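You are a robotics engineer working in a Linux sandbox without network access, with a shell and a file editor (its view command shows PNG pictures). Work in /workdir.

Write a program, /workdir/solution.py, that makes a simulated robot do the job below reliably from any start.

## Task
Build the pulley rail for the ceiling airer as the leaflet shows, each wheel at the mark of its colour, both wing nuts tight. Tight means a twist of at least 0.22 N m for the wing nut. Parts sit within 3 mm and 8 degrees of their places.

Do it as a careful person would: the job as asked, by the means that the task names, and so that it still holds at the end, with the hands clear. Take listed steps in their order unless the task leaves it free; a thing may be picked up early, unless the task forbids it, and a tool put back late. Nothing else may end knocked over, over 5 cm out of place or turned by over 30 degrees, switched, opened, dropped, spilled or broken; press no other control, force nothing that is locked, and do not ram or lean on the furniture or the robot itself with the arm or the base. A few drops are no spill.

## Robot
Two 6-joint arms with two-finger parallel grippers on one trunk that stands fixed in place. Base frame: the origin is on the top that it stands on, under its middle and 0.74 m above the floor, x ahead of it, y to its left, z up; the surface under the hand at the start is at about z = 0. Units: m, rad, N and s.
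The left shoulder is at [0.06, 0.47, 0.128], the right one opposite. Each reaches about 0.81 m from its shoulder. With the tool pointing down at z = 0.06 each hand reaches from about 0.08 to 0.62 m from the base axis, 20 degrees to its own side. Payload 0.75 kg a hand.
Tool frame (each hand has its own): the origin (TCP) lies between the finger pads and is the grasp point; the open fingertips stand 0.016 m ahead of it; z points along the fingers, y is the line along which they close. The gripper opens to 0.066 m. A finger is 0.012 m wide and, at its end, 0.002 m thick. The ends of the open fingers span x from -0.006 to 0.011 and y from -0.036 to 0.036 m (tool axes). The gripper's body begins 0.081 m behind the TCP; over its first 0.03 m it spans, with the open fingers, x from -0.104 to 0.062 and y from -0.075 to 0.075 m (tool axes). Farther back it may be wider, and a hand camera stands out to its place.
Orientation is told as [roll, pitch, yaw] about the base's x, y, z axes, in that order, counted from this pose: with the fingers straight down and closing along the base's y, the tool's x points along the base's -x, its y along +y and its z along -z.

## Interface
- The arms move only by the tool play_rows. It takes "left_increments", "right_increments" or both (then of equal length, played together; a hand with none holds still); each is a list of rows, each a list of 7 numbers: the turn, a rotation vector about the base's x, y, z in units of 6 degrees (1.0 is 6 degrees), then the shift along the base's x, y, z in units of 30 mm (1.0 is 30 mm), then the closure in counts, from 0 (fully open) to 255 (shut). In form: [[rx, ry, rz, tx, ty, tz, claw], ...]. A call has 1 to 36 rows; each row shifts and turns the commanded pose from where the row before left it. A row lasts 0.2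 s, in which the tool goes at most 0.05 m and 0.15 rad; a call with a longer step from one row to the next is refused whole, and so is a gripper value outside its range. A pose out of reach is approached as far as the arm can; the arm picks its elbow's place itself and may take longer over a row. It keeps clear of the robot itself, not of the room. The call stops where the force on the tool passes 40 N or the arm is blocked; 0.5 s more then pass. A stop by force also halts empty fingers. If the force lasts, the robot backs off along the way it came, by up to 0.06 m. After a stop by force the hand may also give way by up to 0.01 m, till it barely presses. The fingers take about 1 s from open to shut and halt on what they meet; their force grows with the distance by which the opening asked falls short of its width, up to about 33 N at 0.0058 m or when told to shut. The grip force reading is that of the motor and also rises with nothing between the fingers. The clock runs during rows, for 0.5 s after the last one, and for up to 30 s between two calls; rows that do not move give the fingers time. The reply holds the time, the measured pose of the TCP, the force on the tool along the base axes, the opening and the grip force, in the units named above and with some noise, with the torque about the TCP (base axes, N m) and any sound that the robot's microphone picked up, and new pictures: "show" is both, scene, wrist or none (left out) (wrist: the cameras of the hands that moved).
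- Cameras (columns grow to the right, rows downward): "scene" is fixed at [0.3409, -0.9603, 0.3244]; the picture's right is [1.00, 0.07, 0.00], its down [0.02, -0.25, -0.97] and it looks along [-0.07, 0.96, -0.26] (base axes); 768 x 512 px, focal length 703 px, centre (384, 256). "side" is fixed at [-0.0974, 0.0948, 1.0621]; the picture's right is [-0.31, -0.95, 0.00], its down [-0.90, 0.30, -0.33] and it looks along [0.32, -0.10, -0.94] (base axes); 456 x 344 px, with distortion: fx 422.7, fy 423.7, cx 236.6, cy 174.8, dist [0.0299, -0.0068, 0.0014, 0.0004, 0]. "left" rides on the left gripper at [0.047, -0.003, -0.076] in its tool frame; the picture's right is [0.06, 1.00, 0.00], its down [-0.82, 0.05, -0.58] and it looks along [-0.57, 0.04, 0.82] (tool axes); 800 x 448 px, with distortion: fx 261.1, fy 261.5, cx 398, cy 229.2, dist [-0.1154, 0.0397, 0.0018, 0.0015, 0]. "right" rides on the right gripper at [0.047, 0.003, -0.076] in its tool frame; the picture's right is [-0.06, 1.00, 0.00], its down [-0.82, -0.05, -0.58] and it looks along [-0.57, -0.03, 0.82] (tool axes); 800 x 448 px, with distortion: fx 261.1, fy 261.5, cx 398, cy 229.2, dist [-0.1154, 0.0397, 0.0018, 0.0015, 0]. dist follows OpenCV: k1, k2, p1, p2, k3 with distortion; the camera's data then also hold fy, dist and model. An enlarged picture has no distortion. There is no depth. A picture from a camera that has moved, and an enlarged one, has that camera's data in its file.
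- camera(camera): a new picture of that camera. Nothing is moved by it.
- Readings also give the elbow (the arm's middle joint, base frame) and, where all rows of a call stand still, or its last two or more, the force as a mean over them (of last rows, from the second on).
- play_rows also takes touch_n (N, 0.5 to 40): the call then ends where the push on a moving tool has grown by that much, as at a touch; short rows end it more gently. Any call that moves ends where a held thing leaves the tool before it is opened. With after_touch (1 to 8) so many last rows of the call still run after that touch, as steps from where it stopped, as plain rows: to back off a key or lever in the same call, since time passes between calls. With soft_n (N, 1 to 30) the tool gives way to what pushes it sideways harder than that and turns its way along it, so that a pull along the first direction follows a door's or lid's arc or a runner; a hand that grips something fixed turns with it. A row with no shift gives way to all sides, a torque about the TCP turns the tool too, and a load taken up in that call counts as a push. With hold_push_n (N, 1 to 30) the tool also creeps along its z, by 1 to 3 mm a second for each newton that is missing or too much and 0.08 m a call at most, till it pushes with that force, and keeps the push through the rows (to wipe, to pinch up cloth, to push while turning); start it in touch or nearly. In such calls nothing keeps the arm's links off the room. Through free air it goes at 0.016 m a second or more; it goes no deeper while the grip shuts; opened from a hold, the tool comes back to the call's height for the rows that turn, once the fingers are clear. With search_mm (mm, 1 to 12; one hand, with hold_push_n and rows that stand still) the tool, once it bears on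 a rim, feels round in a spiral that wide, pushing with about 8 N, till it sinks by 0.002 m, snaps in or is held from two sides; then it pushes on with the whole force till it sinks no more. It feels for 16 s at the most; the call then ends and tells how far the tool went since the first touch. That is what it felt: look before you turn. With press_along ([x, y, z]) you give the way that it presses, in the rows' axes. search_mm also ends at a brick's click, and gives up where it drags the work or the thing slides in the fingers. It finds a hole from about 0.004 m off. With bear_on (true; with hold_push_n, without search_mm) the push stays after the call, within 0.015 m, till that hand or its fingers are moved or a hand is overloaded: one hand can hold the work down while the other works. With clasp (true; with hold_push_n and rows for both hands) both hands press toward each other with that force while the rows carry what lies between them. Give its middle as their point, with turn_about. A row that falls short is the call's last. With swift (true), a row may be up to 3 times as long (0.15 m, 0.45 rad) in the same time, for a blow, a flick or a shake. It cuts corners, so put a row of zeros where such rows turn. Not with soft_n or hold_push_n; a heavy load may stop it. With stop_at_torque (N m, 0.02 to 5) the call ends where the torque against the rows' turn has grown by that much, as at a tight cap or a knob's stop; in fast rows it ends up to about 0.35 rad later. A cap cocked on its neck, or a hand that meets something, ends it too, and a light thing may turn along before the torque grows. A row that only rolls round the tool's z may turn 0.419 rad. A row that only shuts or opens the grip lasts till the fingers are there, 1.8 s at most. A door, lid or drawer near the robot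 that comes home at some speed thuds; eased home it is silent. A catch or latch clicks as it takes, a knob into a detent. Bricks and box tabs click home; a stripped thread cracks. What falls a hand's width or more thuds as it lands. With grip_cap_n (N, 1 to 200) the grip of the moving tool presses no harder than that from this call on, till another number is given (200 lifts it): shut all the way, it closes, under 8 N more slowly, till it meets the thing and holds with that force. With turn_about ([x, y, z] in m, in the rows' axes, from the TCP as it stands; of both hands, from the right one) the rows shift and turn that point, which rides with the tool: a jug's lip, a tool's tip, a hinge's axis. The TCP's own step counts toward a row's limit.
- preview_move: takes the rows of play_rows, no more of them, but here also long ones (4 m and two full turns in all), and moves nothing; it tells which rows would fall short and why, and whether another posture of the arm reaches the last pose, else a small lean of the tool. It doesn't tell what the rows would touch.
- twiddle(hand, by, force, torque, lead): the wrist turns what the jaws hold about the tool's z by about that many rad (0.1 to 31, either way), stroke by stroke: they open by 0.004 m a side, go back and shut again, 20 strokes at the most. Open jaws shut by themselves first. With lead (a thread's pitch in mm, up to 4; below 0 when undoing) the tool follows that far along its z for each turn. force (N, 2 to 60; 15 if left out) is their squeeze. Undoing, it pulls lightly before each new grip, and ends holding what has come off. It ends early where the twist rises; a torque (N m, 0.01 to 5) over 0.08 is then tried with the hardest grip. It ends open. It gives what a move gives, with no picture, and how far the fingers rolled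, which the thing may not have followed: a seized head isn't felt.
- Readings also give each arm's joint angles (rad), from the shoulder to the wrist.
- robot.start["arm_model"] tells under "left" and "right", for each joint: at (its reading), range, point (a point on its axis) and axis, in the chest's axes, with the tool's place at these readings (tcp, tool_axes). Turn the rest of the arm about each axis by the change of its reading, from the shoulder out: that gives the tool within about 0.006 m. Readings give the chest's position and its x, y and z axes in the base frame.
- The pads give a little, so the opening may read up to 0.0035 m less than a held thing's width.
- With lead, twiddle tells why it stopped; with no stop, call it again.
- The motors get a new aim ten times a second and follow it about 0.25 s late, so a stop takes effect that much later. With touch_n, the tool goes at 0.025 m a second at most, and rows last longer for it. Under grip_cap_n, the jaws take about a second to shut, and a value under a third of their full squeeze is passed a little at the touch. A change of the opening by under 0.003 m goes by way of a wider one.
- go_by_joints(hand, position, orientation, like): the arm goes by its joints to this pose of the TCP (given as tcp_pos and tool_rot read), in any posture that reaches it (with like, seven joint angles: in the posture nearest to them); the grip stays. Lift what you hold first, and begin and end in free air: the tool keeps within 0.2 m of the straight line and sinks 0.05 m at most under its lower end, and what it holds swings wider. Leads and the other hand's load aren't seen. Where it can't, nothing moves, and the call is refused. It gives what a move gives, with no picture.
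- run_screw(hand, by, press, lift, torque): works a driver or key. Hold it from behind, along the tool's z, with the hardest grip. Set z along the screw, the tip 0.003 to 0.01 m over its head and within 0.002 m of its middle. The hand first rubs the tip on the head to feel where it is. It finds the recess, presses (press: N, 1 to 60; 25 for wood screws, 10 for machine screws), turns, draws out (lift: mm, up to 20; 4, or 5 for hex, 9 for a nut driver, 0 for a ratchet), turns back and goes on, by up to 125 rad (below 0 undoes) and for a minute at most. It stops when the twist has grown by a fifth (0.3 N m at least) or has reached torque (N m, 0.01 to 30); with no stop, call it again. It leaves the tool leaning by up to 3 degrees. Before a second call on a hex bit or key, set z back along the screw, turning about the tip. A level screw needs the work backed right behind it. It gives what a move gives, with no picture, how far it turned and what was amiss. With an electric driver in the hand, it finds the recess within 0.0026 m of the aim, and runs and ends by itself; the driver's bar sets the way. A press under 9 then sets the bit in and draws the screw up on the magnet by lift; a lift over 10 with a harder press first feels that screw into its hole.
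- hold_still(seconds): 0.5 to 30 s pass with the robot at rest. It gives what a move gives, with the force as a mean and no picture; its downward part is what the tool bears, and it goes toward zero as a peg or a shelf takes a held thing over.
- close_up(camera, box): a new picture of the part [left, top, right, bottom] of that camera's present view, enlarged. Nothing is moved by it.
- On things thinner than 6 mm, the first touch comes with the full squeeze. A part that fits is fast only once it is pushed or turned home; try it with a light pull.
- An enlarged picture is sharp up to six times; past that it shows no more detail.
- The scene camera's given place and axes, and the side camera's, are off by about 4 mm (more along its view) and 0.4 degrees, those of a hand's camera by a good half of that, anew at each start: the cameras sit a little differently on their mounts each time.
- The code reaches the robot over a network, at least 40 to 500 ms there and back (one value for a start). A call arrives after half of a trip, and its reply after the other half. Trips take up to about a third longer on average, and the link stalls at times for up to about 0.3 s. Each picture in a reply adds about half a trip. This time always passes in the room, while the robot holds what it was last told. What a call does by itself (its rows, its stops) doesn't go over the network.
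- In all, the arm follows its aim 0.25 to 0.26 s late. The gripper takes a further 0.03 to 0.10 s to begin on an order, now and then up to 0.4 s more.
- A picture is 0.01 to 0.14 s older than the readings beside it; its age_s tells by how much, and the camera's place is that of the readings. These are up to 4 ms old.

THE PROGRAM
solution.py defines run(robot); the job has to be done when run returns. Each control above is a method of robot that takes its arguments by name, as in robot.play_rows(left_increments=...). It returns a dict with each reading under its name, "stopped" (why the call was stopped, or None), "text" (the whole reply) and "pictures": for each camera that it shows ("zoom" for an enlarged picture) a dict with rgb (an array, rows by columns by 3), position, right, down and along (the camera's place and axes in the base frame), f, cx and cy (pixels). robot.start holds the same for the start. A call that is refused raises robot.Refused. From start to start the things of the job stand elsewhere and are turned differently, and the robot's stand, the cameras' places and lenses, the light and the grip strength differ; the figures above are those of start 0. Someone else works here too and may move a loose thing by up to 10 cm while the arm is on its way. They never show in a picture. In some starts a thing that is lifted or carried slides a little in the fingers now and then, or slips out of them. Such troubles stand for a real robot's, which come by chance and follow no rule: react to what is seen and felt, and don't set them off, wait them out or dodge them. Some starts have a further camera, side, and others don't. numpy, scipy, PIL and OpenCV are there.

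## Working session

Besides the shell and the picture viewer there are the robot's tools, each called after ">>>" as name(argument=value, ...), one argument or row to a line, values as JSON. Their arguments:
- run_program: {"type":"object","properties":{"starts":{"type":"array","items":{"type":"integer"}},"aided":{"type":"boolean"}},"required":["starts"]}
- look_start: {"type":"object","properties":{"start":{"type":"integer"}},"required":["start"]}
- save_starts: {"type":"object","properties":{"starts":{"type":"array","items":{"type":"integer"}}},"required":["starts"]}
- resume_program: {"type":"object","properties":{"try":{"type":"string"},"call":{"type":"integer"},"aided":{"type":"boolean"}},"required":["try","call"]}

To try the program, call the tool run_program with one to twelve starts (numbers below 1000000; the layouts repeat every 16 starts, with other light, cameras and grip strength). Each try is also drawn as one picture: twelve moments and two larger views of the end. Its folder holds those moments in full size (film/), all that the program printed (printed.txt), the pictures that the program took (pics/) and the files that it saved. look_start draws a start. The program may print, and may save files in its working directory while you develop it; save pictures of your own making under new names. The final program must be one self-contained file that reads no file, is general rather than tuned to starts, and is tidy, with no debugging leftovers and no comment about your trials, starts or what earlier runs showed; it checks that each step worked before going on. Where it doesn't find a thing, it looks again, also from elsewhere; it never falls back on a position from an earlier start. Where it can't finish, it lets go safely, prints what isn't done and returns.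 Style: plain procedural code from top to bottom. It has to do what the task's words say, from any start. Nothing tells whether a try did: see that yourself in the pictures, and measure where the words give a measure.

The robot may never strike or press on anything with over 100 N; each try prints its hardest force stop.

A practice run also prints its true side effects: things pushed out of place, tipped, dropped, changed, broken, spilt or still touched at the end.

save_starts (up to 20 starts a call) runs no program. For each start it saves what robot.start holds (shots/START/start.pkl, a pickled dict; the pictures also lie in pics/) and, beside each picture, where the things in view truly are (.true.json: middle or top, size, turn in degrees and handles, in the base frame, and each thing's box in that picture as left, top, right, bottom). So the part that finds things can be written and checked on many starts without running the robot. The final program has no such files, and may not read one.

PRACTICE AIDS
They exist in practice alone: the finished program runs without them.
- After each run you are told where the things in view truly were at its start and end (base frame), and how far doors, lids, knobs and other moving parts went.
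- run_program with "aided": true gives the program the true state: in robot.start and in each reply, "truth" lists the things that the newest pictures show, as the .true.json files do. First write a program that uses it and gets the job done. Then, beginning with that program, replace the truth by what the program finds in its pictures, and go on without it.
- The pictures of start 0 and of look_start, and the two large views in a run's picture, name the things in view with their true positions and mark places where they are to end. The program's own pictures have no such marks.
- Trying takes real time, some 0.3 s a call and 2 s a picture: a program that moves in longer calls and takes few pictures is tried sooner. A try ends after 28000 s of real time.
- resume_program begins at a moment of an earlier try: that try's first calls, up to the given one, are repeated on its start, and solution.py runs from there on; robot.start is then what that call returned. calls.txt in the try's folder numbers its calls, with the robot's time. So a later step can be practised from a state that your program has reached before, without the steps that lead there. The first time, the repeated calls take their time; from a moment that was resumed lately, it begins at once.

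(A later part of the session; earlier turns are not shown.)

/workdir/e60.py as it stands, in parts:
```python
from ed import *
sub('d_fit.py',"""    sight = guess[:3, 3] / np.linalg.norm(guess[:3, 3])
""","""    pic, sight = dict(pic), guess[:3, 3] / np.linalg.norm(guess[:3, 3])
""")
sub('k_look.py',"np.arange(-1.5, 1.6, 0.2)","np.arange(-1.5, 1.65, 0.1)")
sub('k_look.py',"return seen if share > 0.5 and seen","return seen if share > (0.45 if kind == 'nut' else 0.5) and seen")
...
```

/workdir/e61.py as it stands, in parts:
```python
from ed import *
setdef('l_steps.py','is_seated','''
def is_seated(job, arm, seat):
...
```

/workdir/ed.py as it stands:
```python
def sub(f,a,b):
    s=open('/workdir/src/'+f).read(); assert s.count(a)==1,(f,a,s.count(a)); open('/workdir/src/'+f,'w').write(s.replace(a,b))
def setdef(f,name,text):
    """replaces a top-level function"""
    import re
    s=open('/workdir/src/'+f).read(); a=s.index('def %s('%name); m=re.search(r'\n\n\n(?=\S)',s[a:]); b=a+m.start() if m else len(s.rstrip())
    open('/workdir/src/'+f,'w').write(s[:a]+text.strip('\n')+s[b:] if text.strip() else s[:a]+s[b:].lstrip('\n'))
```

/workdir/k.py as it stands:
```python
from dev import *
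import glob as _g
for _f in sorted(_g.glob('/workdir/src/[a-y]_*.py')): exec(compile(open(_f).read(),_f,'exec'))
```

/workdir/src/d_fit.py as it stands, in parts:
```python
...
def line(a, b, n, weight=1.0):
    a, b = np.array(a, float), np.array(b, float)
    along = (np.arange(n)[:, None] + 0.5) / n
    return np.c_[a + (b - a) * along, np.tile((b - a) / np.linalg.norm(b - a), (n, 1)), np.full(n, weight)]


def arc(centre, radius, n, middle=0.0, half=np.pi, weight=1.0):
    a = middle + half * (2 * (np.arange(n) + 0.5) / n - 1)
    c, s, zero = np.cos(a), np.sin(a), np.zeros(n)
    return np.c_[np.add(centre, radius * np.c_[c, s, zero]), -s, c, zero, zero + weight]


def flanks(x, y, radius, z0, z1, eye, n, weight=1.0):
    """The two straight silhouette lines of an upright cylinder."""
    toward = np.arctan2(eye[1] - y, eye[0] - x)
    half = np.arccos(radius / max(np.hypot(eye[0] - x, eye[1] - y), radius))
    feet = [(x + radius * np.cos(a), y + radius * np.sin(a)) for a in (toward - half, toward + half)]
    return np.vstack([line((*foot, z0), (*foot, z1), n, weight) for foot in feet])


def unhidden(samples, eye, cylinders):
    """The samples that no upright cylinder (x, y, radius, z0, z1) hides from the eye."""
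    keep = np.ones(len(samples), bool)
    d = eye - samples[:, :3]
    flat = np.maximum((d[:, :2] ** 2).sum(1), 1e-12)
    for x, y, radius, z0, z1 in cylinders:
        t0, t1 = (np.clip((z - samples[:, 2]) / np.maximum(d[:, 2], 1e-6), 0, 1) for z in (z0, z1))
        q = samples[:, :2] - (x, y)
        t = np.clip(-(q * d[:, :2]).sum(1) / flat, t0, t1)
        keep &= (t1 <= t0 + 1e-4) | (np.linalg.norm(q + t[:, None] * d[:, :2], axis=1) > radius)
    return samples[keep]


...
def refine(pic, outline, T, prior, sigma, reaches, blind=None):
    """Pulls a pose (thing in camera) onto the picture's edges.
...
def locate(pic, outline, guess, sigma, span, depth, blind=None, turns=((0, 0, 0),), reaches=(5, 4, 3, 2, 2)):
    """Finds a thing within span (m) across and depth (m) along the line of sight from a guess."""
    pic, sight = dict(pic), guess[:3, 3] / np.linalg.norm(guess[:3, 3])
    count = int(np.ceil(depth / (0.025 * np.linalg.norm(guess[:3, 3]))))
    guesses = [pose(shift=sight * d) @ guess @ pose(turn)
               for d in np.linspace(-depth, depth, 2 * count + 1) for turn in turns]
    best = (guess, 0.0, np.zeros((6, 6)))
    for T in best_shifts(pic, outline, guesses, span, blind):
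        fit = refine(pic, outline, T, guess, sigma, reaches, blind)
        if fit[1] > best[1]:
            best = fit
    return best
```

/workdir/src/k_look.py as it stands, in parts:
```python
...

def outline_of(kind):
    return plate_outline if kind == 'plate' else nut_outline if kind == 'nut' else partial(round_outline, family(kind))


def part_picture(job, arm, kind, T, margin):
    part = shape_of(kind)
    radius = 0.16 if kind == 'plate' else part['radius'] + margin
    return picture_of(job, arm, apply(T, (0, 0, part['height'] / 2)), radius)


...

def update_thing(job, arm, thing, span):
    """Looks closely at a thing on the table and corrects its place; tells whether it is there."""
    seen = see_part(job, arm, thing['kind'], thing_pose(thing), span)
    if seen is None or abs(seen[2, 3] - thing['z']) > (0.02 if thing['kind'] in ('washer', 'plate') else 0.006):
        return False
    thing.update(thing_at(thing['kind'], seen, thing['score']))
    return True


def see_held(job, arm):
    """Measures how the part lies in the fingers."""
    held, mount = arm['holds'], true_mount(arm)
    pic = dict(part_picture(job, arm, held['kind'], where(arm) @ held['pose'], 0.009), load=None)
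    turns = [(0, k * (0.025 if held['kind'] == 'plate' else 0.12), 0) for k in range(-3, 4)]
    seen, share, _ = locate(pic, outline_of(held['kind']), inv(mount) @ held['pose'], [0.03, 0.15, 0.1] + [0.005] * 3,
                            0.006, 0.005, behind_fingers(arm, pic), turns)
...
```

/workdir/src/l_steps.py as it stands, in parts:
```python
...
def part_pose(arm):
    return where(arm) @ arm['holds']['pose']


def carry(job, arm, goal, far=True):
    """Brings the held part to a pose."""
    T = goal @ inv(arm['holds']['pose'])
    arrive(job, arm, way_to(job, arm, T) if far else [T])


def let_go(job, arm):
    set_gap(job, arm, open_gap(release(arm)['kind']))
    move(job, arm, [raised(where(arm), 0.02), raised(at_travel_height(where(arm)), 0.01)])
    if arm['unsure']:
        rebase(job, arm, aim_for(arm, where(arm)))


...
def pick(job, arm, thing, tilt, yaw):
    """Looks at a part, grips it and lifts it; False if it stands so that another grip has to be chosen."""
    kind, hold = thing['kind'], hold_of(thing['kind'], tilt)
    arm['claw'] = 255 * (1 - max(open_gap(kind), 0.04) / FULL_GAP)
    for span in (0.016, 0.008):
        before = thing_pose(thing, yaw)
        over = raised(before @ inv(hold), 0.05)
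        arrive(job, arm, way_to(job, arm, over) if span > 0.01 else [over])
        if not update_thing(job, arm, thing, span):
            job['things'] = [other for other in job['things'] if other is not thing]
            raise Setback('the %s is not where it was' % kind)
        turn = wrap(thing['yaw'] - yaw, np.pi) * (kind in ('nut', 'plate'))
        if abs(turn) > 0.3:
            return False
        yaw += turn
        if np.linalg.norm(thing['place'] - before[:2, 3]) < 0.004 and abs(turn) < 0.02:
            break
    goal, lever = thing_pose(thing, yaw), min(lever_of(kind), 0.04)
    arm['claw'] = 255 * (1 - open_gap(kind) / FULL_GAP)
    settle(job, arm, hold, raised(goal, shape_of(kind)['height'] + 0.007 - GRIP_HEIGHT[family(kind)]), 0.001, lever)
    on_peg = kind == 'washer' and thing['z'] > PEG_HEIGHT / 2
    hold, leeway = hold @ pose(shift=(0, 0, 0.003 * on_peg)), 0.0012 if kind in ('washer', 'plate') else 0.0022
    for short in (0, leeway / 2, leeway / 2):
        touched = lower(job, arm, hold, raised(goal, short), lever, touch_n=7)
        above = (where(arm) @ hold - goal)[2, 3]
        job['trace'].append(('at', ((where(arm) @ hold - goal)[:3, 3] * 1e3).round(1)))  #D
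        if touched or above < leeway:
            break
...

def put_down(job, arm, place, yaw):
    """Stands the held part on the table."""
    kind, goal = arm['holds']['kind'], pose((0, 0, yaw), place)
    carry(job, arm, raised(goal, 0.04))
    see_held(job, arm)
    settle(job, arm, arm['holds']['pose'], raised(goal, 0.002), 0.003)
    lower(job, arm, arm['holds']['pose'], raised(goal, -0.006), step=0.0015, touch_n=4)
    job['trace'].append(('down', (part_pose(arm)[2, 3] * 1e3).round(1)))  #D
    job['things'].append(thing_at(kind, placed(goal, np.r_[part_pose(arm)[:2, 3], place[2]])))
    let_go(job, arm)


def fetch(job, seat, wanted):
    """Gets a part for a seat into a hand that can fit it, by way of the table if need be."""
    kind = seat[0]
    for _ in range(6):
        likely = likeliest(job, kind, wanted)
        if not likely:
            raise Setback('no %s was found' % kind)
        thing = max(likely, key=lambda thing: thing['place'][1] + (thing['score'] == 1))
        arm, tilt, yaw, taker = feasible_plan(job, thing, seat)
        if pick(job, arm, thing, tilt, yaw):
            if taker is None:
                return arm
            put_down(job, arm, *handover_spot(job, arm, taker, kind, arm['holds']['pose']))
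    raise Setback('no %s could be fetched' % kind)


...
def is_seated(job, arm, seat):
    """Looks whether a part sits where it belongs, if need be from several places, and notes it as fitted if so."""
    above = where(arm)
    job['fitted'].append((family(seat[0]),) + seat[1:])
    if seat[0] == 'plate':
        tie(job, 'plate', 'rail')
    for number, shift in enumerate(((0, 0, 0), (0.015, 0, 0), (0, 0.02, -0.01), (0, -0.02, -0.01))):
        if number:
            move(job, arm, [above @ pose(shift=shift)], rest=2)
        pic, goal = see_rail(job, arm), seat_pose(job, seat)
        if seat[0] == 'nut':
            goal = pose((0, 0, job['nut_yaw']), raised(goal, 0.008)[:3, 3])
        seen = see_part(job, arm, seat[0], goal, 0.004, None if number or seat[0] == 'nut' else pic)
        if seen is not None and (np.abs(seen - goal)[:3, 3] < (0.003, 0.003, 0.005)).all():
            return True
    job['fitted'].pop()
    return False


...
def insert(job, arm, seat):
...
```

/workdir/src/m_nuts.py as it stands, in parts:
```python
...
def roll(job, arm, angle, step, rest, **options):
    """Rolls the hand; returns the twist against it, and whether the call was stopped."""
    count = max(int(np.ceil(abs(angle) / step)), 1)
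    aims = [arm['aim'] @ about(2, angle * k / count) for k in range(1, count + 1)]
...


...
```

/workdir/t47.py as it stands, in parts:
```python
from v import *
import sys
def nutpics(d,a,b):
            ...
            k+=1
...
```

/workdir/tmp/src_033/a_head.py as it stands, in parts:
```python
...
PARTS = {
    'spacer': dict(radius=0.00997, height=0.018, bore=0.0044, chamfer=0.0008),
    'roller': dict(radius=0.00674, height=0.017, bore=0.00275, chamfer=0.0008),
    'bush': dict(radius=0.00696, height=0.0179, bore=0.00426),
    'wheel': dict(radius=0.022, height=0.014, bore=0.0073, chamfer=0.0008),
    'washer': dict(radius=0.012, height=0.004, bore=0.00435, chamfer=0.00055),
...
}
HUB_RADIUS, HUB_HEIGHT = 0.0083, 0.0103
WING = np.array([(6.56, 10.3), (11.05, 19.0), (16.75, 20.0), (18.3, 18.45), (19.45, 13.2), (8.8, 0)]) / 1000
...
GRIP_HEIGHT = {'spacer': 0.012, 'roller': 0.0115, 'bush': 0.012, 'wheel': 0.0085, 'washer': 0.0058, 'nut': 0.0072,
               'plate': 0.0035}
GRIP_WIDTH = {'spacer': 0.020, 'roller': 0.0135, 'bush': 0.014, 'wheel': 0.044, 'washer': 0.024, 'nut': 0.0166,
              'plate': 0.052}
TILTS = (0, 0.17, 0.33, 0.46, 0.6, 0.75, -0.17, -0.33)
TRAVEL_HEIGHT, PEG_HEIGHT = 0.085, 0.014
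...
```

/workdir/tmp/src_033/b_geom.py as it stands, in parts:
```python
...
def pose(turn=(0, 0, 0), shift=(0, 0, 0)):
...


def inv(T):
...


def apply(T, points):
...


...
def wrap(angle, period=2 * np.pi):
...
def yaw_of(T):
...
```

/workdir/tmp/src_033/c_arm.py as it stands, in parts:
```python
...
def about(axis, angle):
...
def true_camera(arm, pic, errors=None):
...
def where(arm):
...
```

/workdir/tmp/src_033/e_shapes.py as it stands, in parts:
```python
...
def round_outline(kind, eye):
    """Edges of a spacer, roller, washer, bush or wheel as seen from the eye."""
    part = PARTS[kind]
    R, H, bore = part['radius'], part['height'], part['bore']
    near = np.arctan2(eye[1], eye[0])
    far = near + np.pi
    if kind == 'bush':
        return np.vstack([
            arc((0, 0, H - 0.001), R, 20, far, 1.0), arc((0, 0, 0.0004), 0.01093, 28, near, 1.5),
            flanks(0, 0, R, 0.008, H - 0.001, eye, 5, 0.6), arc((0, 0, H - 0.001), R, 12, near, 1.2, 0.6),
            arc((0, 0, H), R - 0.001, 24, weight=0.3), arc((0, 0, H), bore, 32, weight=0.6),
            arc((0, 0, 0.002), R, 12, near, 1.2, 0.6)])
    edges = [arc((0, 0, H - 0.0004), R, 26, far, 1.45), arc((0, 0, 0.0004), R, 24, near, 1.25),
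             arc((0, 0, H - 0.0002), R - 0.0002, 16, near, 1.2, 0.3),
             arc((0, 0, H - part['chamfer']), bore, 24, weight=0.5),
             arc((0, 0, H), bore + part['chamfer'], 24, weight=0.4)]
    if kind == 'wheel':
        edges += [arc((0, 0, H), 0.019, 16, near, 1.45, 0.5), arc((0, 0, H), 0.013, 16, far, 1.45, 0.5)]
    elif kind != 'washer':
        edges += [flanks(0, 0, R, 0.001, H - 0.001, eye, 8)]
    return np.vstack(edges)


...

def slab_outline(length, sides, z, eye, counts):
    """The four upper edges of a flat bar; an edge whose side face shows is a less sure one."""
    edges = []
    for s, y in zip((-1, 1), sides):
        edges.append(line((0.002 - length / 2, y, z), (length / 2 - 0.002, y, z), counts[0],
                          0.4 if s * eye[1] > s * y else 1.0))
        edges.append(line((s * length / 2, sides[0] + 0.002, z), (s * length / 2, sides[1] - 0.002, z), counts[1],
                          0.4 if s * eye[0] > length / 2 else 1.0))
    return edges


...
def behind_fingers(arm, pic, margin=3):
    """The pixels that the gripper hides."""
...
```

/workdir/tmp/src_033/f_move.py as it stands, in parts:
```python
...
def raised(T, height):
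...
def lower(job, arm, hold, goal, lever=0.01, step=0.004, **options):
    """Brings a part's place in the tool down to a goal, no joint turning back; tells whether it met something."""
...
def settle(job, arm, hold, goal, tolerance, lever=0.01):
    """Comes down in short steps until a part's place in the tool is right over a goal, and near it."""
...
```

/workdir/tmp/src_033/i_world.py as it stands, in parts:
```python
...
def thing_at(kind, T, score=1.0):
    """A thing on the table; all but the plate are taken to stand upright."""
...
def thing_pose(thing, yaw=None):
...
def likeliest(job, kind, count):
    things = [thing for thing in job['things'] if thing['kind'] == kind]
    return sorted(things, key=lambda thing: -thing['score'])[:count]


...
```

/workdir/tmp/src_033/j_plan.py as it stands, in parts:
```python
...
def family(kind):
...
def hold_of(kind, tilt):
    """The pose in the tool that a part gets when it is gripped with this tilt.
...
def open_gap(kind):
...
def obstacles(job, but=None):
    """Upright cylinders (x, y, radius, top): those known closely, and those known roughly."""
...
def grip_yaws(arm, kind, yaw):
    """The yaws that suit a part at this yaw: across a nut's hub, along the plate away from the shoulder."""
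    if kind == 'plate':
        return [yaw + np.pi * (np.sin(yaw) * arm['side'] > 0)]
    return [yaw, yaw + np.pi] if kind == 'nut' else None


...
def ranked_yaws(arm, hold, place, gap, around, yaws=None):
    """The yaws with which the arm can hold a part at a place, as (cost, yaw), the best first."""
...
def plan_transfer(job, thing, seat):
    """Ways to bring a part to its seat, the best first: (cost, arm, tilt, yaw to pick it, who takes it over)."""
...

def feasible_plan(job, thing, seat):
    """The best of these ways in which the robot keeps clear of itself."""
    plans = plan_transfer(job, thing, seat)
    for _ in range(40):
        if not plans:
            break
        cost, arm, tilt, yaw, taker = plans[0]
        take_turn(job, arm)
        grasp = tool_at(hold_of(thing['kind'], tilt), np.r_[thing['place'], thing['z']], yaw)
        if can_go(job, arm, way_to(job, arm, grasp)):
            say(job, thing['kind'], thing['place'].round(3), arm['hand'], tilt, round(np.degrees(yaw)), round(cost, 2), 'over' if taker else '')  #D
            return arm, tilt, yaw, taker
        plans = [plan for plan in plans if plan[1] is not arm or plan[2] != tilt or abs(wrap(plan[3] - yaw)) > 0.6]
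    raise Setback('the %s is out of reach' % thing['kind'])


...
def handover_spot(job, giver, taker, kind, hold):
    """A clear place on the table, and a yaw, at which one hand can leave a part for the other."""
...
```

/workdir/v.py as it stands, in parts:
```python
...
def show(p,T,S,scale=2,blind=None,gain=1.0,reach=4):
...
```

View /workdir/runs/034_start48/film.png

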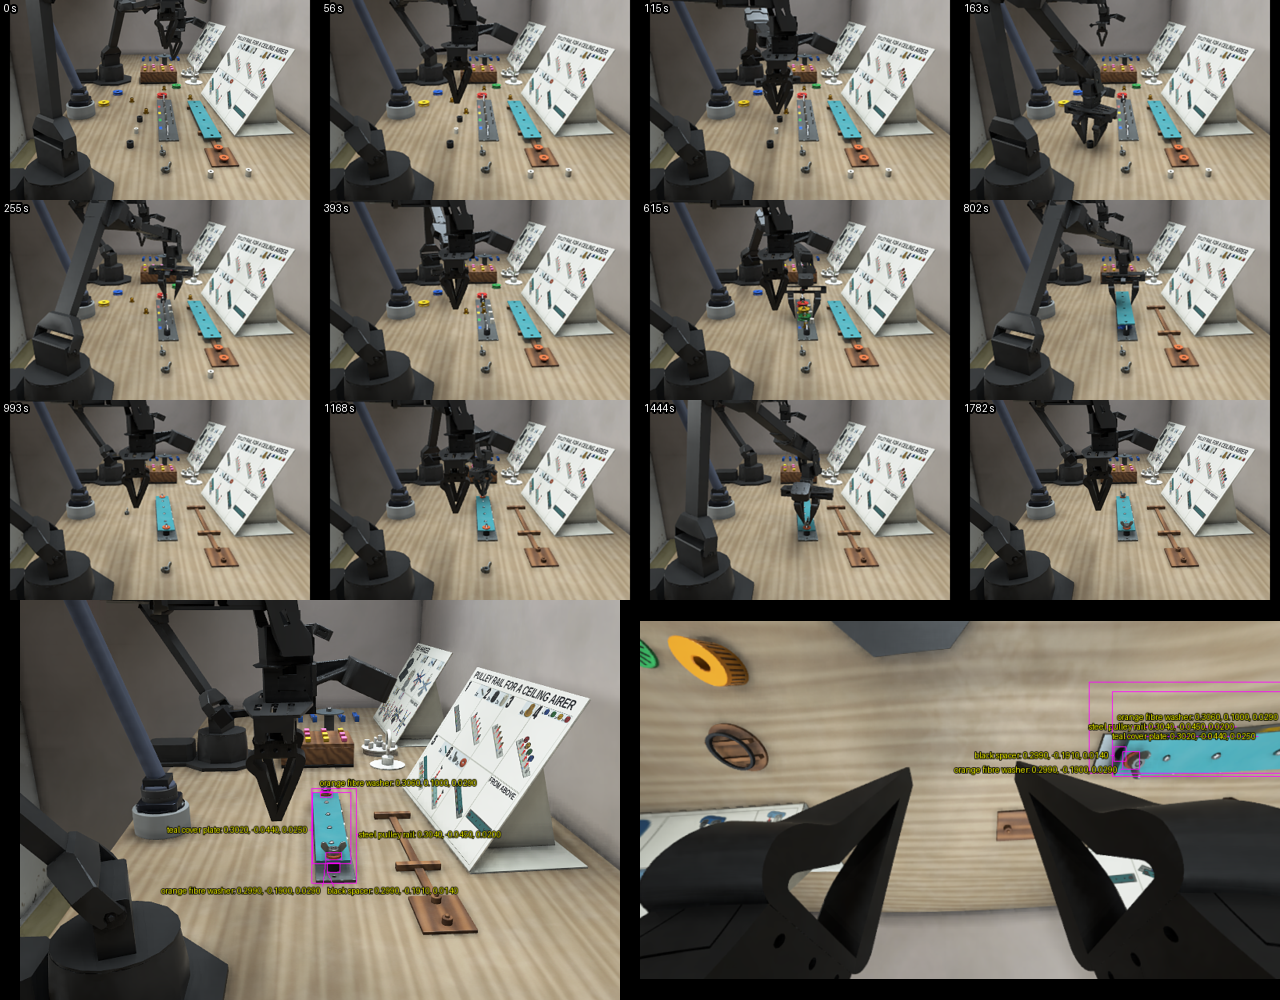

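```bash
cd /workdir && rm -rf tmp/src_034 && cp -r src tmp/src_034 && cat > e62.py <<'E'
from ed import *
sub('a_head.py',"""               'plate': 0.0035}
""","""               'plate': 0.0035, 'lying spacer': 0.009, 'lying roller': 0.007, 'lying bush': 0.0075,
               'upturned bush': 0.015, 'lying nut': 0.007, 'upturned nut': 0.006}
""")
sub('a_head.py',"""              'plate': 0.052}
""","""              'plate': 0.052, 'lying spacer': 0.020, 'lying roller': 0.0135, 'lying bush': 0.014,
              'upturned bush': 0.0215, 'lying nut': 0.0385, 'upturned nut': 0.0385}
# How a small part may lie after a fall: its lean, the place on its axis where it is gripped, and the lean from which
# it rights itself.
FALLEN = {'lying spacer': (1.571, 0.009, 0.55), 'lying roller': (1.571, 0.0085, 0.35), 'lying bush': (1.815, 0.012, 0.8),
          'upturned bush': (3.142, 0.001, 0.8), 'lying nut': (1.571, 0.014, 0.62), 'upturned nut': (2.18, 0.014, 0.62)}
MOST_AHEAD, MOST_BACK = 0.9, 0.68
""")
sub('a_head.py',"HUB_RADIUS, HUB_HEIGHT = 0.0083, 0.0103","HUB_RADIUS, HUB_HEIGHT, FLANGE_RADIUS = 0.0083, 0.0103, 0.01093")
sub('e_shapes.py',"arc((0, 0, 0.0004), 0.01093, 28","arc((0, 0, 0.0004), FLANGE_RADIUS, 28")
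sub('d_fit.py',"""    flat = np.maximum((d[:, :2] ** 2).sum(1), 1e-12)
""","""    flat, up = np.maximum((d[:, :2] ** 2).sum(1), 1e-12), np.where(np.abs(d[:, 2]) < 1e-6, 1e-6, d[:, 2])
""")
sub('d_fit.py',"t0, t1 = (np.clip((z - samples[:, 2]) / np.maximum(d[:, 2], 1e-6), 0, 1) for z in (z0, z1))","t0, t1 = np.sort([np.clip((z - samples[:, 2]) / up, 0, 1) for z in (z0, z1)], axis=0)")
sub('e_shapes.py',"def slab_outline(",'''def drums_of(kind):
    """The cylinders (radius, z0, z1) that make up a small part."""
    R, H = (HUB_RADIUS, HUB_HEIGHT) if kind == 'nut' else (PARTS[kind]['radius'], PARTS[kind]['height'])
    return [(FLANGE_RADIUS, 0, 0.002), (R, 0.0016, H)] if kind == 'bush' else [(R, 0, H)]


def all_edges(kind, eye):
    """Edges of a small part for an eye on any side of it, hidden ones included."""
    drums = drums_of(kind)
    edges = [arc((0, 0, z), PARTS[kind]['bore'] + 0.0003, 20, weight=0.5) for z in (0, drums[-1][2])]
    for R, z0, z1 in drums:
        edges += [arc((0, 0, z), R, 32) for z in (z0 + 0.0004, z1 - 0.0004)]
        edges.append(flanks(0, 0, R, z0, z1, eye, 1 + int((z1 - z0) / 0.002)))
    for s in (1, -1) if kind == 'nut' else ():
        corners = np.array([(s * x, 0.001 * np.sign(eye[1]), z) for x, z in WING])
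        edges += [line(a, b, 1 + int(np.linalg.norm(b - a) / 0.0018)) for a, b in zip(corners, corners[1:])]
    return np.vstack(edges)


def leaning(kind, lean):
    """The pose of a fallen part that leans on the table toward -x, with the place of the grip over the origin."""
    T = about(1, -lean) @ about(2, np.pi / 2) @ pose(shift=(0, 0, -FALLEN[kind][1]))
    return raised(T, -apply(T, all_edges(upright(kind), (0, 1, 0))[:, :3])[:, 2].min())


def fallen_outline(kind, T, eye):
    """Edges of a small part that lies at the pose T."""
    eye = apply(inv(T), eye)
    solids = [(0, 0, R - 0.0003, z0 + 0.0007, z1 - 0.0007) for R, z0, z1 in drums_of(kind)]
    edges = unhidden(all_edges(kind, eye), eye, solids)
    return np.c_[apply(T, edges[:, :3]), edges[:, 3:6] @ T[:3, :3].T, edges[:, 6]]


def slab_outline(''')
setdef('i_world.py','shape_of','''
def upright(kind):
    return kind.split()[-1]


def shape_of(kind):
    return PARTS[family(upright(kind))]
''')
sub('i_world.py',"if thing['kind'] == kind]","if upright(thing['kind']) == kind]")
setdef('k_look.py','outline_of','''
def outline_of(kind):
    if kind in FALLEN:
        return partial(fallen_outline, upright(kind), leaning(kind, FALLEN[kind][0]))
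    return plate_outline if kind == 'plate' else nut_outline if kind == 'nut' else partial(round_outline, family(kind))
''')
setdef('k_look.py','see_part','''
def match_part(job, arm, kind, T, span, pic):
    """How well a part matches a picture, and its pose, if it stands within span of T and leans no other way."""
    camera = true_camera(arm, pic)
    yaws = {'nut': np.arange(-1.5, 1.65, 0.1), 'plate': (-0.04, -0.02, 0, 0.02, 0.04)}.get(kind, (0,))
    yaws = np.arange(-3.1, 3.15, 0.1) if kind in FALLEN else yaws
    depth = 0.016 if kind == 'washer' else span / 2 + 0.002
    seen, share, _ = locate(pic, outline_of(kind), inv(camera) @ T, [0.02, 0.02, 3] + [span] * 2 + [0.012], span, depth,
                            behind_fingers(arm, pic), [(0, 0, yaw) for yaw in yaws])
    seen = camera @ seen
    job['trace'].append(('see', kind, round(share, 2), ((seen - T)[:3, 3] * 1e3).round(1), np.degrees(seen[:2, 2]).round(1)))  #D
    good = share > (0.45 if upright(kind) == 'nut' else 0.5) and seen[:3, 2] @ T[:3, 2] > 0.995
    return (share, seen) if good else (0.0, None)


def see_part(job, arm, kind, T, span, pic=None):
    return match_part(job, arm, kind, T, span, pic or part_picture(job, arm, kind, T, 0.006 + span))[1]
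''')
setdef('k_look.py','update_thing','''
def update_thing(job, arm, thing, span):
    """Looks closely at a thing on the table and corrects its place and how it lies; tells whether it is there."""
    first, T, best = thing['kind'], thing_pose(thing), 0.0
    pic = part_picture(job, arm, first, T, 0.006 + span)
    forms = [upright(first)] + [kind for kind in FALLEN if upright(kind) == upright(first)]
    for kind in sorted(forms, key=lambda kind: kind != first):
        share, seen = match_part(job, arm, kind, T, span, pic)
        if share > best and abs((seen - T)[2, 3]) < (0.02 if kind in ('washer', 'plate') else 0.006):
            best = share + 0.05 * (kind == first)
            thing.update(thing_at(kind, seen, thing['score']))
        if best > 0.75:
            break
    return best > 0
''')
sub('l_steps.py',"""        turn = wrap(thing['yaw'] - yaw, np.pi) * (kind in ('nut', 'plate'))
        if abs(turn) > 0.3:""","""        turn = wrap(thing['yaw'] - yaw, np.pi) * (grip_yaws(arm, kind, yaw) is not None)
        if abs(turn) > 0.3 or thing['kind'] != kind:""")
sub('j_plan.py',"""    return [yaw, yaw + np.pi] if kind == 'nut' else None""","""    return [yaw, yaw + np.pi] if upright(kind) == 'nut' or kind.startswith('lying') else None""")
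sub('j_plan.py','''"""The yaws that suit a part at this yaw: across a nut's hub, along the plate away from the shoulder."""''','''"""The yaws that suit a part at this yaw, or None if all do; the plate is held pointing away from the shoulder."""''')
sub('j_plan.py','''def feasible_plan(job, thing, seat):
    """The best of these ways in which the robot keeps clear of itself."""
    plans = plan_transfer(job, thing, seat)
''','''def plan_righting(job, thing):
    """Ways to grip a fallen part from its top end, the best first; the more the hand leans, the farther it can turn it."""
    kind, around, plans = thing['kind'], obstacles(job, thing), []
    for arm in job['arms'].values():
        for tilt in np.r_[np.linspace(MOST_AHEAD, 0.1, 5), np.linspace(-MOST_BACK, -0.1, 4)]:
            yaws = grip_yaws(arm, kind, thing['yaw']) if upright(kind) == 'spacer' or upright(kind) == 'roller' else None
            if kind == 'lying bush' or upright(kind) == 'nut':
                yaws = [thing['yaw'] + np.pi * (tilt < 0)]
            left = lean_left(kind, tilt)
            ranked = ranked_yaws(arm, hold_of(kind, tilt), np.r_[thing['place'], thing['z']], open_gap(kind), around, yaws)
            plans += [(cost + 3 * left + 0.3 * abs(tilt), arm, tilt, yaw, None) for cost, yaw in ranked]
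    return sorted((plan for plan in plans if plan[0] < np.inf), key=lambda plan: plan[0])


def lean_left(kind, tilt):
    """The lean at which a fallen part, gripped with this tilt, is put down; on its side if it cannot be stood up yet."""
    lean, _, safe = FALLEN[kind]
    left = max(lean - abs(tilt) - (MOST_BACK if tilt > 0 else MOST_AHEAD), 0.1)
    return left if left < safe else max(left, FALLEN['lying ' + upright(kind)][0])


def feasible_plan(job, thing, plans):
    """The best of these ways in which the robot keeps clear of itself."""
''')
setdef('l_steps.py','put_down','''
def put_down(job, arm, place, yaw, tipped=np.eye(4)):
    """Sets the held part on the table, tipped from how it was picked if asked, and returns it as a thing there."""
    kind, spot = arm['holds']['kind'], pose((0, 0, yaw), place)
    goal = spot @ tipped
    carry(job, arm, raised(goal, 0.04))
    see_held(job, arm)
    settle(job, arm, arm['holds']['pose'], raised(goal, 0.002), 0.003)
    lower(job, arm, arm['holds']['pose'], raised(goal, -0.006), step=0.0015, touch_n=4)
    job['trace'].append(('down', ((part_pose(arm) - goal)[2, 3] * 1e3).round(1)))  #D
    spot[:2, 3] += (part_pose(arm) - goal)[:2, 3]
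    job['things'].append(thing_at(kind, spot))
    let_go(job, arm)
    return job['things'][-1]


def stand_up(job, thing):
    """Grips a part that has fallen over with the hand leaning one way, and sets it down leaning the other way."""
    kind = thing['kind']
    arm, tilt, yaw, _ = feasible_plan(job, thing, plan_righting(job, thing))
    if pick(job, arm, thing, tilt, yaw):
        arm['holds']['pose'] = arm['holds']['pose'] @ about(2, np.pi * (tilt < 0))
        left = lean_left(kind, tilt)
        tipped = leaning(kind, left) @ inv(leaning(kind, FALLEN[kind][0]))
        place, yaw = handover_spot(job, arm, arm, kind, arm['holds']['pose'] @ inv(tipped))
        thing = put_down(job, arm, place, yaw, tipped)
        thing.update(dict(kind=upright(kind), yaw=yaw + np.pi / 2) if left < 1 else dict(kind='lying ' + upright(kind)))
''')
sub('l_steps.py',"""        arm, tilt, yaw, taker = feasible_plan(job, thing, seat)
""","""        if thing['kind'] in FALLEN:
            stand_up(job, thing)
            continue
        arm, tilt, yaw, taker = feasible_plan(job, thing, plan_transfer(job, thing, seat))
""")
sub('l_steps.py',"""    for _ in range(6):
        likely""","""    for _ in range(10):
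        likely""")
E
python3 e62.py && ./build.sh && cat > t52.py <<'E'
from t47 import *
import time
ims=[]
for d,a,b,kind,pl in (('runs/033_start30',217,219,'bush',(0.394,0.103)),('runs/033_start31',725,731,'nut',(0.334,0.085)),('runs/033_start37',452,500,'nut',(0.179,0.033))):
    for job,p in list(nutpics(d,a,b))[-1:]:
        arm=job['arms'][p['hand']]; job['trace']=[]
        th=thing_at(kind,pose(shift=(*pl,0)))
        globals()['part_picture']; import k as K; K.part_picture=lambda *a:p
        t=time.time(); print(K.update_thing(job,arm,th,0.016),th,time.time()-t); print(job['trace'])
        T=inv(true_camera(arm,p))@thing_pose(th)
        ims.append(show(p,T,outline_of(th['kind'])(inv(T)[:3,3]))[150:750,500:1100])
cv2.imwrite('tmp/a.png',np.hstack(ims))
for k in FALLEN: print(k,apply(leaning(k,FALLEN[k][0]),(0,0,FALLEN[k][1])))
E
python3 t52.py
```

```text
True {'kind': 'lying bush', 'score': 1.0, 'place': array([0.397, 0.106]), 'z': np.float64(-0.00043108385450410514), 'yaw': np.float64(-2.284877382371347), 'lean': array([-0., -0.,  0.])} 1.372049331665039
[('see', 'bush', np.float64(0.26), array([-1.1,  2.1, -1.9]), array([-0.1, -0. ])), ('see', 'lying bush', np.float64(0.66), array([ 2.8,  2.8, -0.4]), array([-1.7,  3.6])), ('see', 'upturned bush', np.float64(0.32), array([  1.7,   0. , -11.3]), array([-0.2,  0.3]))]
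True {'kind': 'upturned nut', 'score': 1.0, 'place': array([0.336, 0.09 ]), 'z': np.float64(0.003396783985881169), 'yaw': np.float64(-1.8134307871845545), 'lean': array([ 0., -0.,  0.])} 1.8853578567504883
[('see', 'nut', np.float64(0.27), array([ 7.4,  3.1, 17.2]), array([-0. ,  0.2])), ('see', 'lying nut', np.float64(0.28), array([ 0.3,  1.5, -3. ]), array([-0.1, -0.2])), ('see', 'upturned nut', np.float64(0.61), array([1.7, 5.2, 3.4]), array([-0.1, -0.7]))]
True {'kind': 'upturned nut', 'score': 1.0, 'place': array([0.17 , 0.035]), 'z': np.float64(0.0032298387886224855), 'yaw': np.float64(0.266075643997444), 'lean': array([-0.,  0.,  0.])} 1.8907530307769775
[('see', 'nut', np.float64(0.25), array([-5.1,  2.1,  9.5]), array([-0.2, -0.1])), ('see', 'lying nut', np.float64(0.27), array([-14.8,   0.8,  -2.9]), array([-0.5, -0. ])), ('see', 'upturned nut', np.float64(0.52), array([-8.9,  1.6,  3.2]), array([0.7, 0.8]))]
lying spacer [0.   0.   0.01]
lying roller [0.    0.    0.007]
lying bush [0.    0.    0.008]
upturned bush [0.    0.    0.017]
lying nut [0.    0.    0.008]
upturned nut [0.    0.    0.004]
```

View /workdir/tmp/a.png

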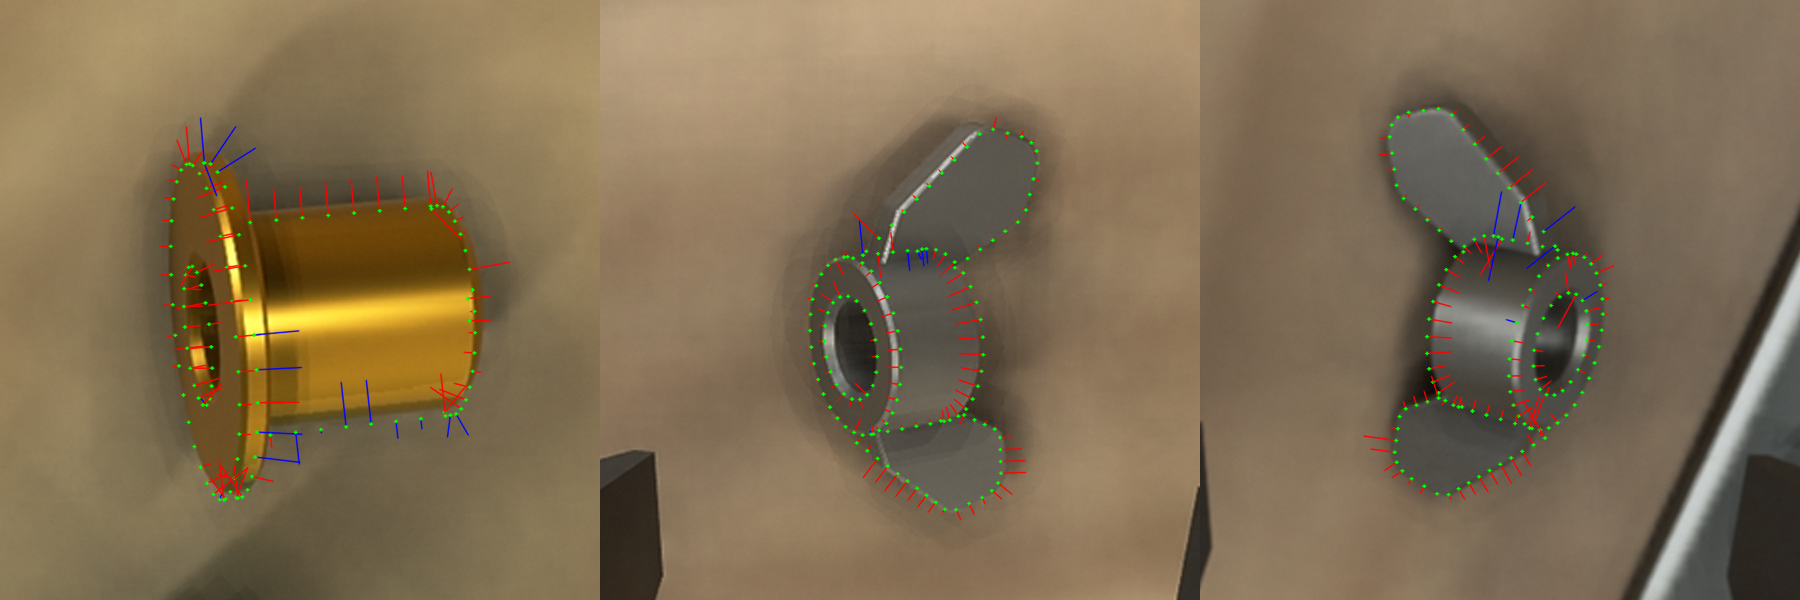

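```bash
cd /workdir && cat > e63.py <<'E'
from ed import *
sub('d_fit.py',"""        fit = refine(pic, outline, T, guess, sigma, reaches, blind)
""","""        prior = guess @ about(2, yaw_of(inv(guess) @ T)) if sigma[2] > 1 else guess
        fit = refine(pic, outline, T, prior, sigma, reaches, blind)
""")
setdef('e_shapes.py','nut_outline','''
def flattened(points, eye):
    """Where points show to an eye that looks at the origin, on a scale of hundredths of a radian."""
    axes = np.linalg.svd([eye])[2]
    seen = (points[:, :3] - eye) @ axes.T
    return (100 * seen[:, 1:] / np.abs(seen[:, :1])).astype(np.float32)


def wing_rims(eye):
    """The corners of the silhouettes of a nut's wings, which stand along x."""
    wings = [np.array([(s * x, y, z) for x, z in WING for y in (-0.0015, 0.0015)]) for s in (1, -1)]
    return [corners[cv2.convexHull(flattened(corners, eye), returnPoints=False)[:, 0]] for corners in wings]


def wing_edges(rims, weight):
    edges = np.vstack([line(a, b, 1 + int(np.linalg.norm(b - a) / 0.0018), weight)
                       for rim in rims for a, b in zip(rim, np.roll(rim, -1, 0))])
    return edges[(np.abs(edges[:, 0]) > HUB_RADIUS + 0.0005) | (edges[:, 2] > HUB_HEIGHT + 0.001)]


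def nut_outline(eye):
    """The rims of a wing nut's hub and the silhouettes of its wings."""
    top, rims = (0, 0, HUB_HEIGHT), wing_rims(eye)
    hub = np.vstack([arc(top, HUB_RADIUS - 0.00033, 48), arc(top, PARTS['nut']['bore'], 32),
                     arc((0, 0, 0.0004), HUB_RADIUS, 16, np.arctan2(eye[1], eye[0]), 1.25, 0.5)])
    for rim in rims:
        rim = flattened(rim, eye)
        hub = hub[[cv2.pointPolygonTest(rim, point.tolist(), True) < -0.25 for point in flattened(hub, eye)]]
    return np.vstack([hub, unhidden(wing_edges(rims, 0.8), eye, [(0, 0, HUB_RADIUS - 0.0003, 0, HUB_HEIGHT - 0.0003)])])
''')
sub('e_shapes.py',"""    for s in (1, -1) if kind == 'nut' else ():
        corners = np.array([(s * x, 0.001 * np.sign(eye[1]), z) for x, z in WING])
        edges += [line(a, b, 1 + int(np.linalg.norm(b - a) / 0.0018)) for a, b in zip(corners, corners[1:])]
    return np.vstack(edges)
""","""    return np.vstack(edges + [wing_edges(wing_rims(eye), 1.5)] * (kind == 'nut'))
""")
sub('e_shapes.py',"all_edges(upright(kind), (0, 1, 0))","all_edges(upright(kind), T[2, :3] + 0.3)")
E
python3 e63.py; python3 - <<'E'
import sys; sys.path.insert(0,'/workdir')
from ed import *
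setdef('e_shapes.py','leaning','''
def leaning(kind, lean):
    """The pose of a fallen part that leans on the table toward -x, with the place of the grip over the origin."""
    T = about(1, -lean) @ about(2, np.pi / 2) @ pose(shift=(0, 0, -FALLEN[kind][1]))
    return raised(T, -apply(T, all_edges(upright(kind), T[0, :3])[:, :3])[:, 2].min())
''')
E
./build.sh; python3 t52.py
```

```text
True {'kind': 'lying bush', 'score': 1.0, 'place': array([0.396, 0.106]), 'z': np.float64(-0.0006403276628712817), 'yaw': np.float64(-2.2999577730585967), 'lean': array([-0.,  0.,  0.])} 1.8098018169403076
[('see', 'bush', np.float64(0.26), array([-1.1,  2.1, -1.9]), array([-0.1, -0. ])), ('see', 'lying bush', np.float64(0.69), array([ 2.4,  3. , -0.6]), array([1.3, 1.4])), ('see', 'upturned bush', np.float64(0.32), array([  1.3,   0.4, -10.9]), array([-0. , -0.3]))]
True {'kind': 'upturned nut', 'score': 1.0, 'place': array([0.336, 0.09 ]), 'z': np.float64(0.0032212733834739715), 'yaw': np.float64(-1.7996635633355516), 'lean': array([ 0., -0.,  0.])} 1.9532978534698486
[('see', 'nut', np.float64(0.27), array([ 7.4,  3.1, 17.3]), array([0. , 0.2])), ('see', 'lying nut', np.float64(0.29), array([ 2.5,  1. , -4.2]), array([-0.1,  0.1])), ('see', 'upturned nut', np.float64(0.61), array([1.6, 5.1, 3.2]), array([-0.6, -0.2]))]
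True {'kind': 'upturned nut', 'score': 1.0, 'place': array([0.17 , 0.034]), 'z': np.float64(0.0022765564451793785), 'yaw': np.float64(0.2576000555148683), 'lean': array([-0.,  0.,  0.])} 1.935732364654541
[('see', 'nut', np.float64(0.25), array([-5.2,  2.1,  9.5]), array([-0.2, -0. ])), ('see', 'lying nut', np.float64(0.28), array([-8.5,  1.6, -1.3]), array([0.1, 0.4])), ('see', 'upturned nut', np.float64(0.55), array([-8.7,  1.4,  2.3]), array([0. , 0.9]))]
lying spacer [0.   0.   0.01]
lying roller [0.    0.    0.007]
lying bush [0.    0.    0.008]
upturned bush [0.    0.    0.017]
lying nut [0.    0.    0.008]
upturned nut [0.    0.    0.005]
```

View /workdir/tmp/a.png

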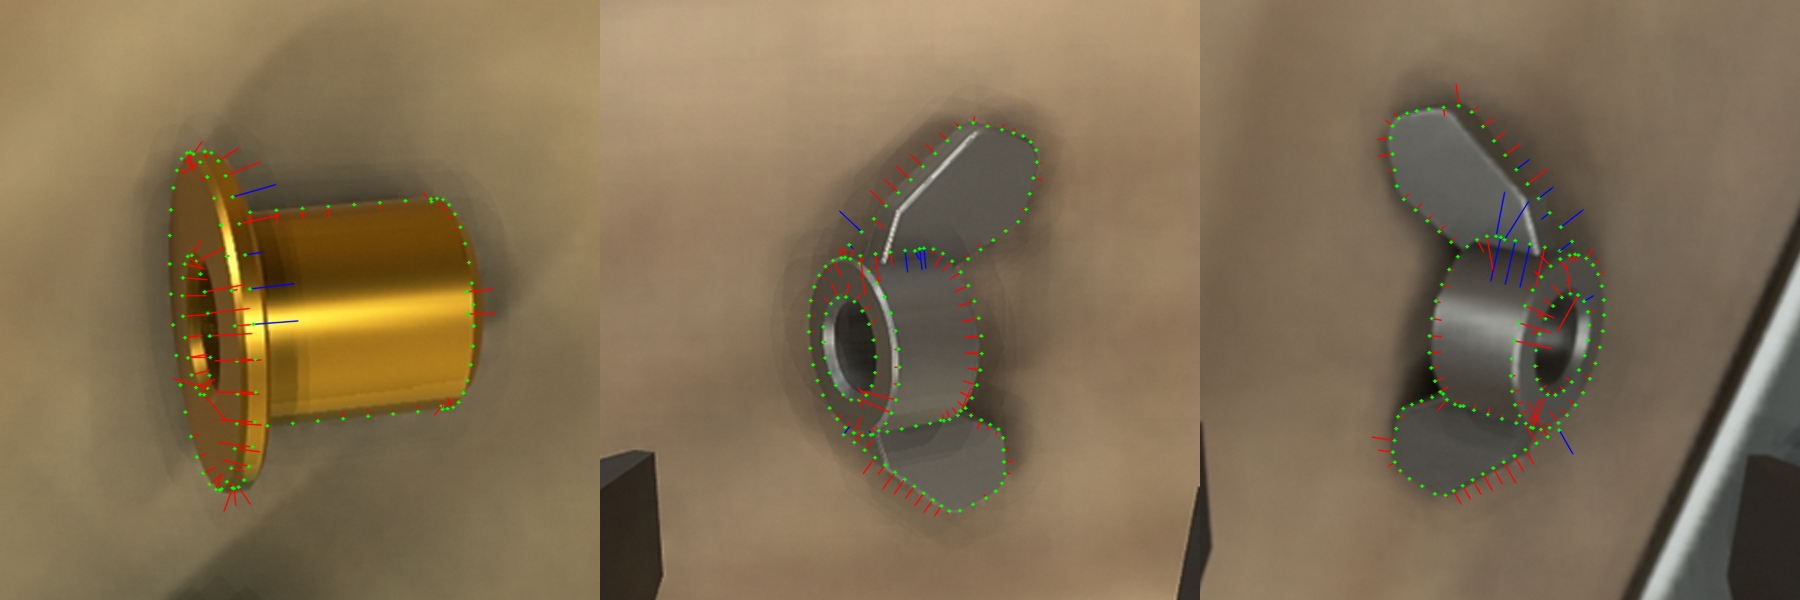

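```bash
cd /workdir && python3 - <<'E'
from ed import *
sub('k_look.py',"good = share > (0.45 if upright(kind) == 'nut' else 0.5) and","good = share > (0.44 if kind == 'nut' or kind in FALLEN else 0.5) and")
E
cat > t53.py <<'E'
from t47 import *
import k as K,re,sys
for d in sorted(glob.glob('runs/034_*'))[int(sys.argv[1])::2]:
    out=[]
    for l in open(d+'/trace.txt'):
        m=re.match(r'\[(\d+)\] (spacer|roller|bush|nut) \[ *(\S+) +(\S+?) *\] (\w+) (\S+)',l)
        if not m: continue
        c=int(m[1]); kind=m[2]
        for job,p in list(nutpics(d,c,c+3))[:1]:
            arm=job['arms'][p['hand']]; job['trace']=[]
            T=pose(shift=(float(m[3]),float(m[4]),0))
            for f in [kind]+[k for k in FALLEN if upright(k)==kind]: K.match_part(job,arm,f,T,0.016,p)
            out.append(kind[0]+':'+'/'.join('%.2f'%t[2] for t in job['trace']))
    print(d[-2:],' '.join(out),flush=True)
E
(python3 t53.py 0 & python3 t53.py 1; wait)
```

```text
32 s:0.86/0.33 s:0.02/0.02 s:0.85/0.23 r:0.87/0.32 r:0.84/0.29 r:0.82/0.29 b:0.91/0.29/0.67 b:0.91/0.31/0.65 b:0.73/0.46/0.45 b:0.84/0.28/0.57 n:0.81/0.22/0.27 n:0.80/0.23/0.27 n:0.86/0.22/0.26 n:0.78/0.20/0.26 n:0.75/0.23/0.25
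38 s:0.85/0.32 s:0.02/0.02 s:0.86/0.33 r:0.85/0.26 r:0.92/0.24 r:0.89/0.35 b:0.82/0.21/0.60 b:0.82/0.20/0.65 b:0.86/0.33/0.52 b:0.90/0.30/0.62 n:0.76/0.21/0.25 n:0.83/0.27/0.28 n:0.80/0.22/0.24 n:0.83/0.25/0.27 n:0.78/0.29/0.27
40 s:0.81/0.30 s:0.83/0.31 r:0.87/0.33 r:0.86/0.34 r:0.89/0.34 b:0.84/0.41/0.48 b:0.84/0.38/0.57 b:0.92/0.41/0.60 b:0.89/0.35/0.62 n:0.76/0.24/0.29 n:0.77/0.29/0.22 n:0.79/0.22/0.24 n:0.82/0.24/0.23 n:0.80/0.31/0.22
41 s:0.91/0.33 s:0.90/0.33 r:0.02/0.02 r:0.86/0.36 r:0.88/0.32 r:0.88/0.28 b:0.83/0.26/0.67 b:0.87/0.35/0.62 b:0.89/0.42/0.60 b:0.87/0.37/0.58 b:0.94/0.29/0.59 n:0.81/0.28/0.30 n:0.80/0.27/0.30 n:0.86/0.25/0.22 n:0.84/0.25/0.25 n:0.81/0.32/0.27
42 s:0.84/0.26 s:0.79/0.24 s:0.80/0.28 r:0.09/0.09 r:0.90/0.32 r:0.87/0.29 r:0.89/0.26 b:0.80/0.31/0.53 b:0.80/0.29/0.51 b:0.86/0.41/0.56 b:0.86/0.36/0.50 n:0.75/0.27/0.26 n:0.78/0.26/0.28 n:0.76/0.25/0.21 n:0.73/0.22/0.25 n:0.78/0.29/0.27
43 s:0.87/0.30 s:0.85/0.34 r:0.88/0.34 r:0.89/0.34 r:0.86/0.35 b:0.92/0.30/0.63 b:0.93/0.33/0.60 b:0.92/0.38/0.59 b:0.91/0.25/0.64 b:0.94/0.36/0.63 n:0.85/0.24/0.29 n:0.80/0.23/0.30 n:0.86/0.27/0.23 n:0.76/0.28/0.23
45 s:0.90/0.34 s:0.86/0.29 r:0.90/0.33 r:0.86/0.28 r:0.83/0.30 b:0.91/0.30/0.64 b:0.89/0.32/0.58 b:0.06/0.15/0.02 b:0.93/0.34/0.60 b:0.93/0.34/0.64 n:0.82/0.21/0.29 n:0.84/0.26/0.29 n:0.85/0.21/0.23 n:0.81/0.26/0.27
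44 s:0.90/0.29 s:0.84/0.31 r:0.87/0.27 r:0.86/0.28 r:0.86/0.27 b:0.88/0.27/0.58 b:0.88/0.24/0.64 b:0.70/0.40/0.51 b:0.83/0.35/0.33 b:0.86/0.34/0.59 n:0.80/0.26/0.18 n:0.79/0.26/0.24 n:0.84/0.22/0.24 n:0.75/0.23/0.30 n:0.77/0.21/0.24
47 s:0.87/0.35 s:0.89/0.30 r:0.92/0.29 r:0.81/0.32 r:0.89/0.30 b:0.87/0.34/0.58 b:0.89/0.36/0.57 b:0.91/0.27/0.66 b:0.90/0.30/0.60 b:0.93/0.34/0.78 n:0.85/0.28/0.29 n:0.84/0.27/0.30 n:0.80/0.23/0.27 n:0.85/0.24/0.28
46 s:0.89/0.37 s:0.78/0.28 r:0.88/0.29 r:0.89/0.25 r:0.78/0.31 b:0.87/0.31/0.64 b:0.93/0.38/0.65 b:0.79/0.44/0.43 b:0.84/0.40/0.54 n:0.84/0.24/0.28 n:0.76/0.24/0.26 n:0.89/0.21/0.24 n:0.86/0.22/0.28 n:0.82/0.22/0.18
49 s:0.87/0.31 s:0.85/0.31 r:0.87/0.32 r:0.89/0.35 r:0.85/0.27 b:0.85/0.23/0.62 b:0.90/0.37/0.56 b:0.86/0.13/0.66 b:0.90/0.31/0.62 n:0.81/0.24/0.23 n:0.75/0.28/0.28 n:0.85/0.27/0.23 n:0.80/0.28/0.26
48 s:0.86/0.34 s:0.85/0.28 r:0.88/0.32 r:0.85/0.32 r:0.84/0.33 b:0.90/0.29/0.61 b:0.83/0.29/0.58 b:0.71/0.43/0.39 b:0.89/0.34/0.58 n:0.85/0.24/0.26 n:0.85/0.25/0.29 n:0.85/0.25/0.27 n:0.83/0.24/0.27 n:0.83/0.25/0.29 n:0.78/0.26/0.28
```

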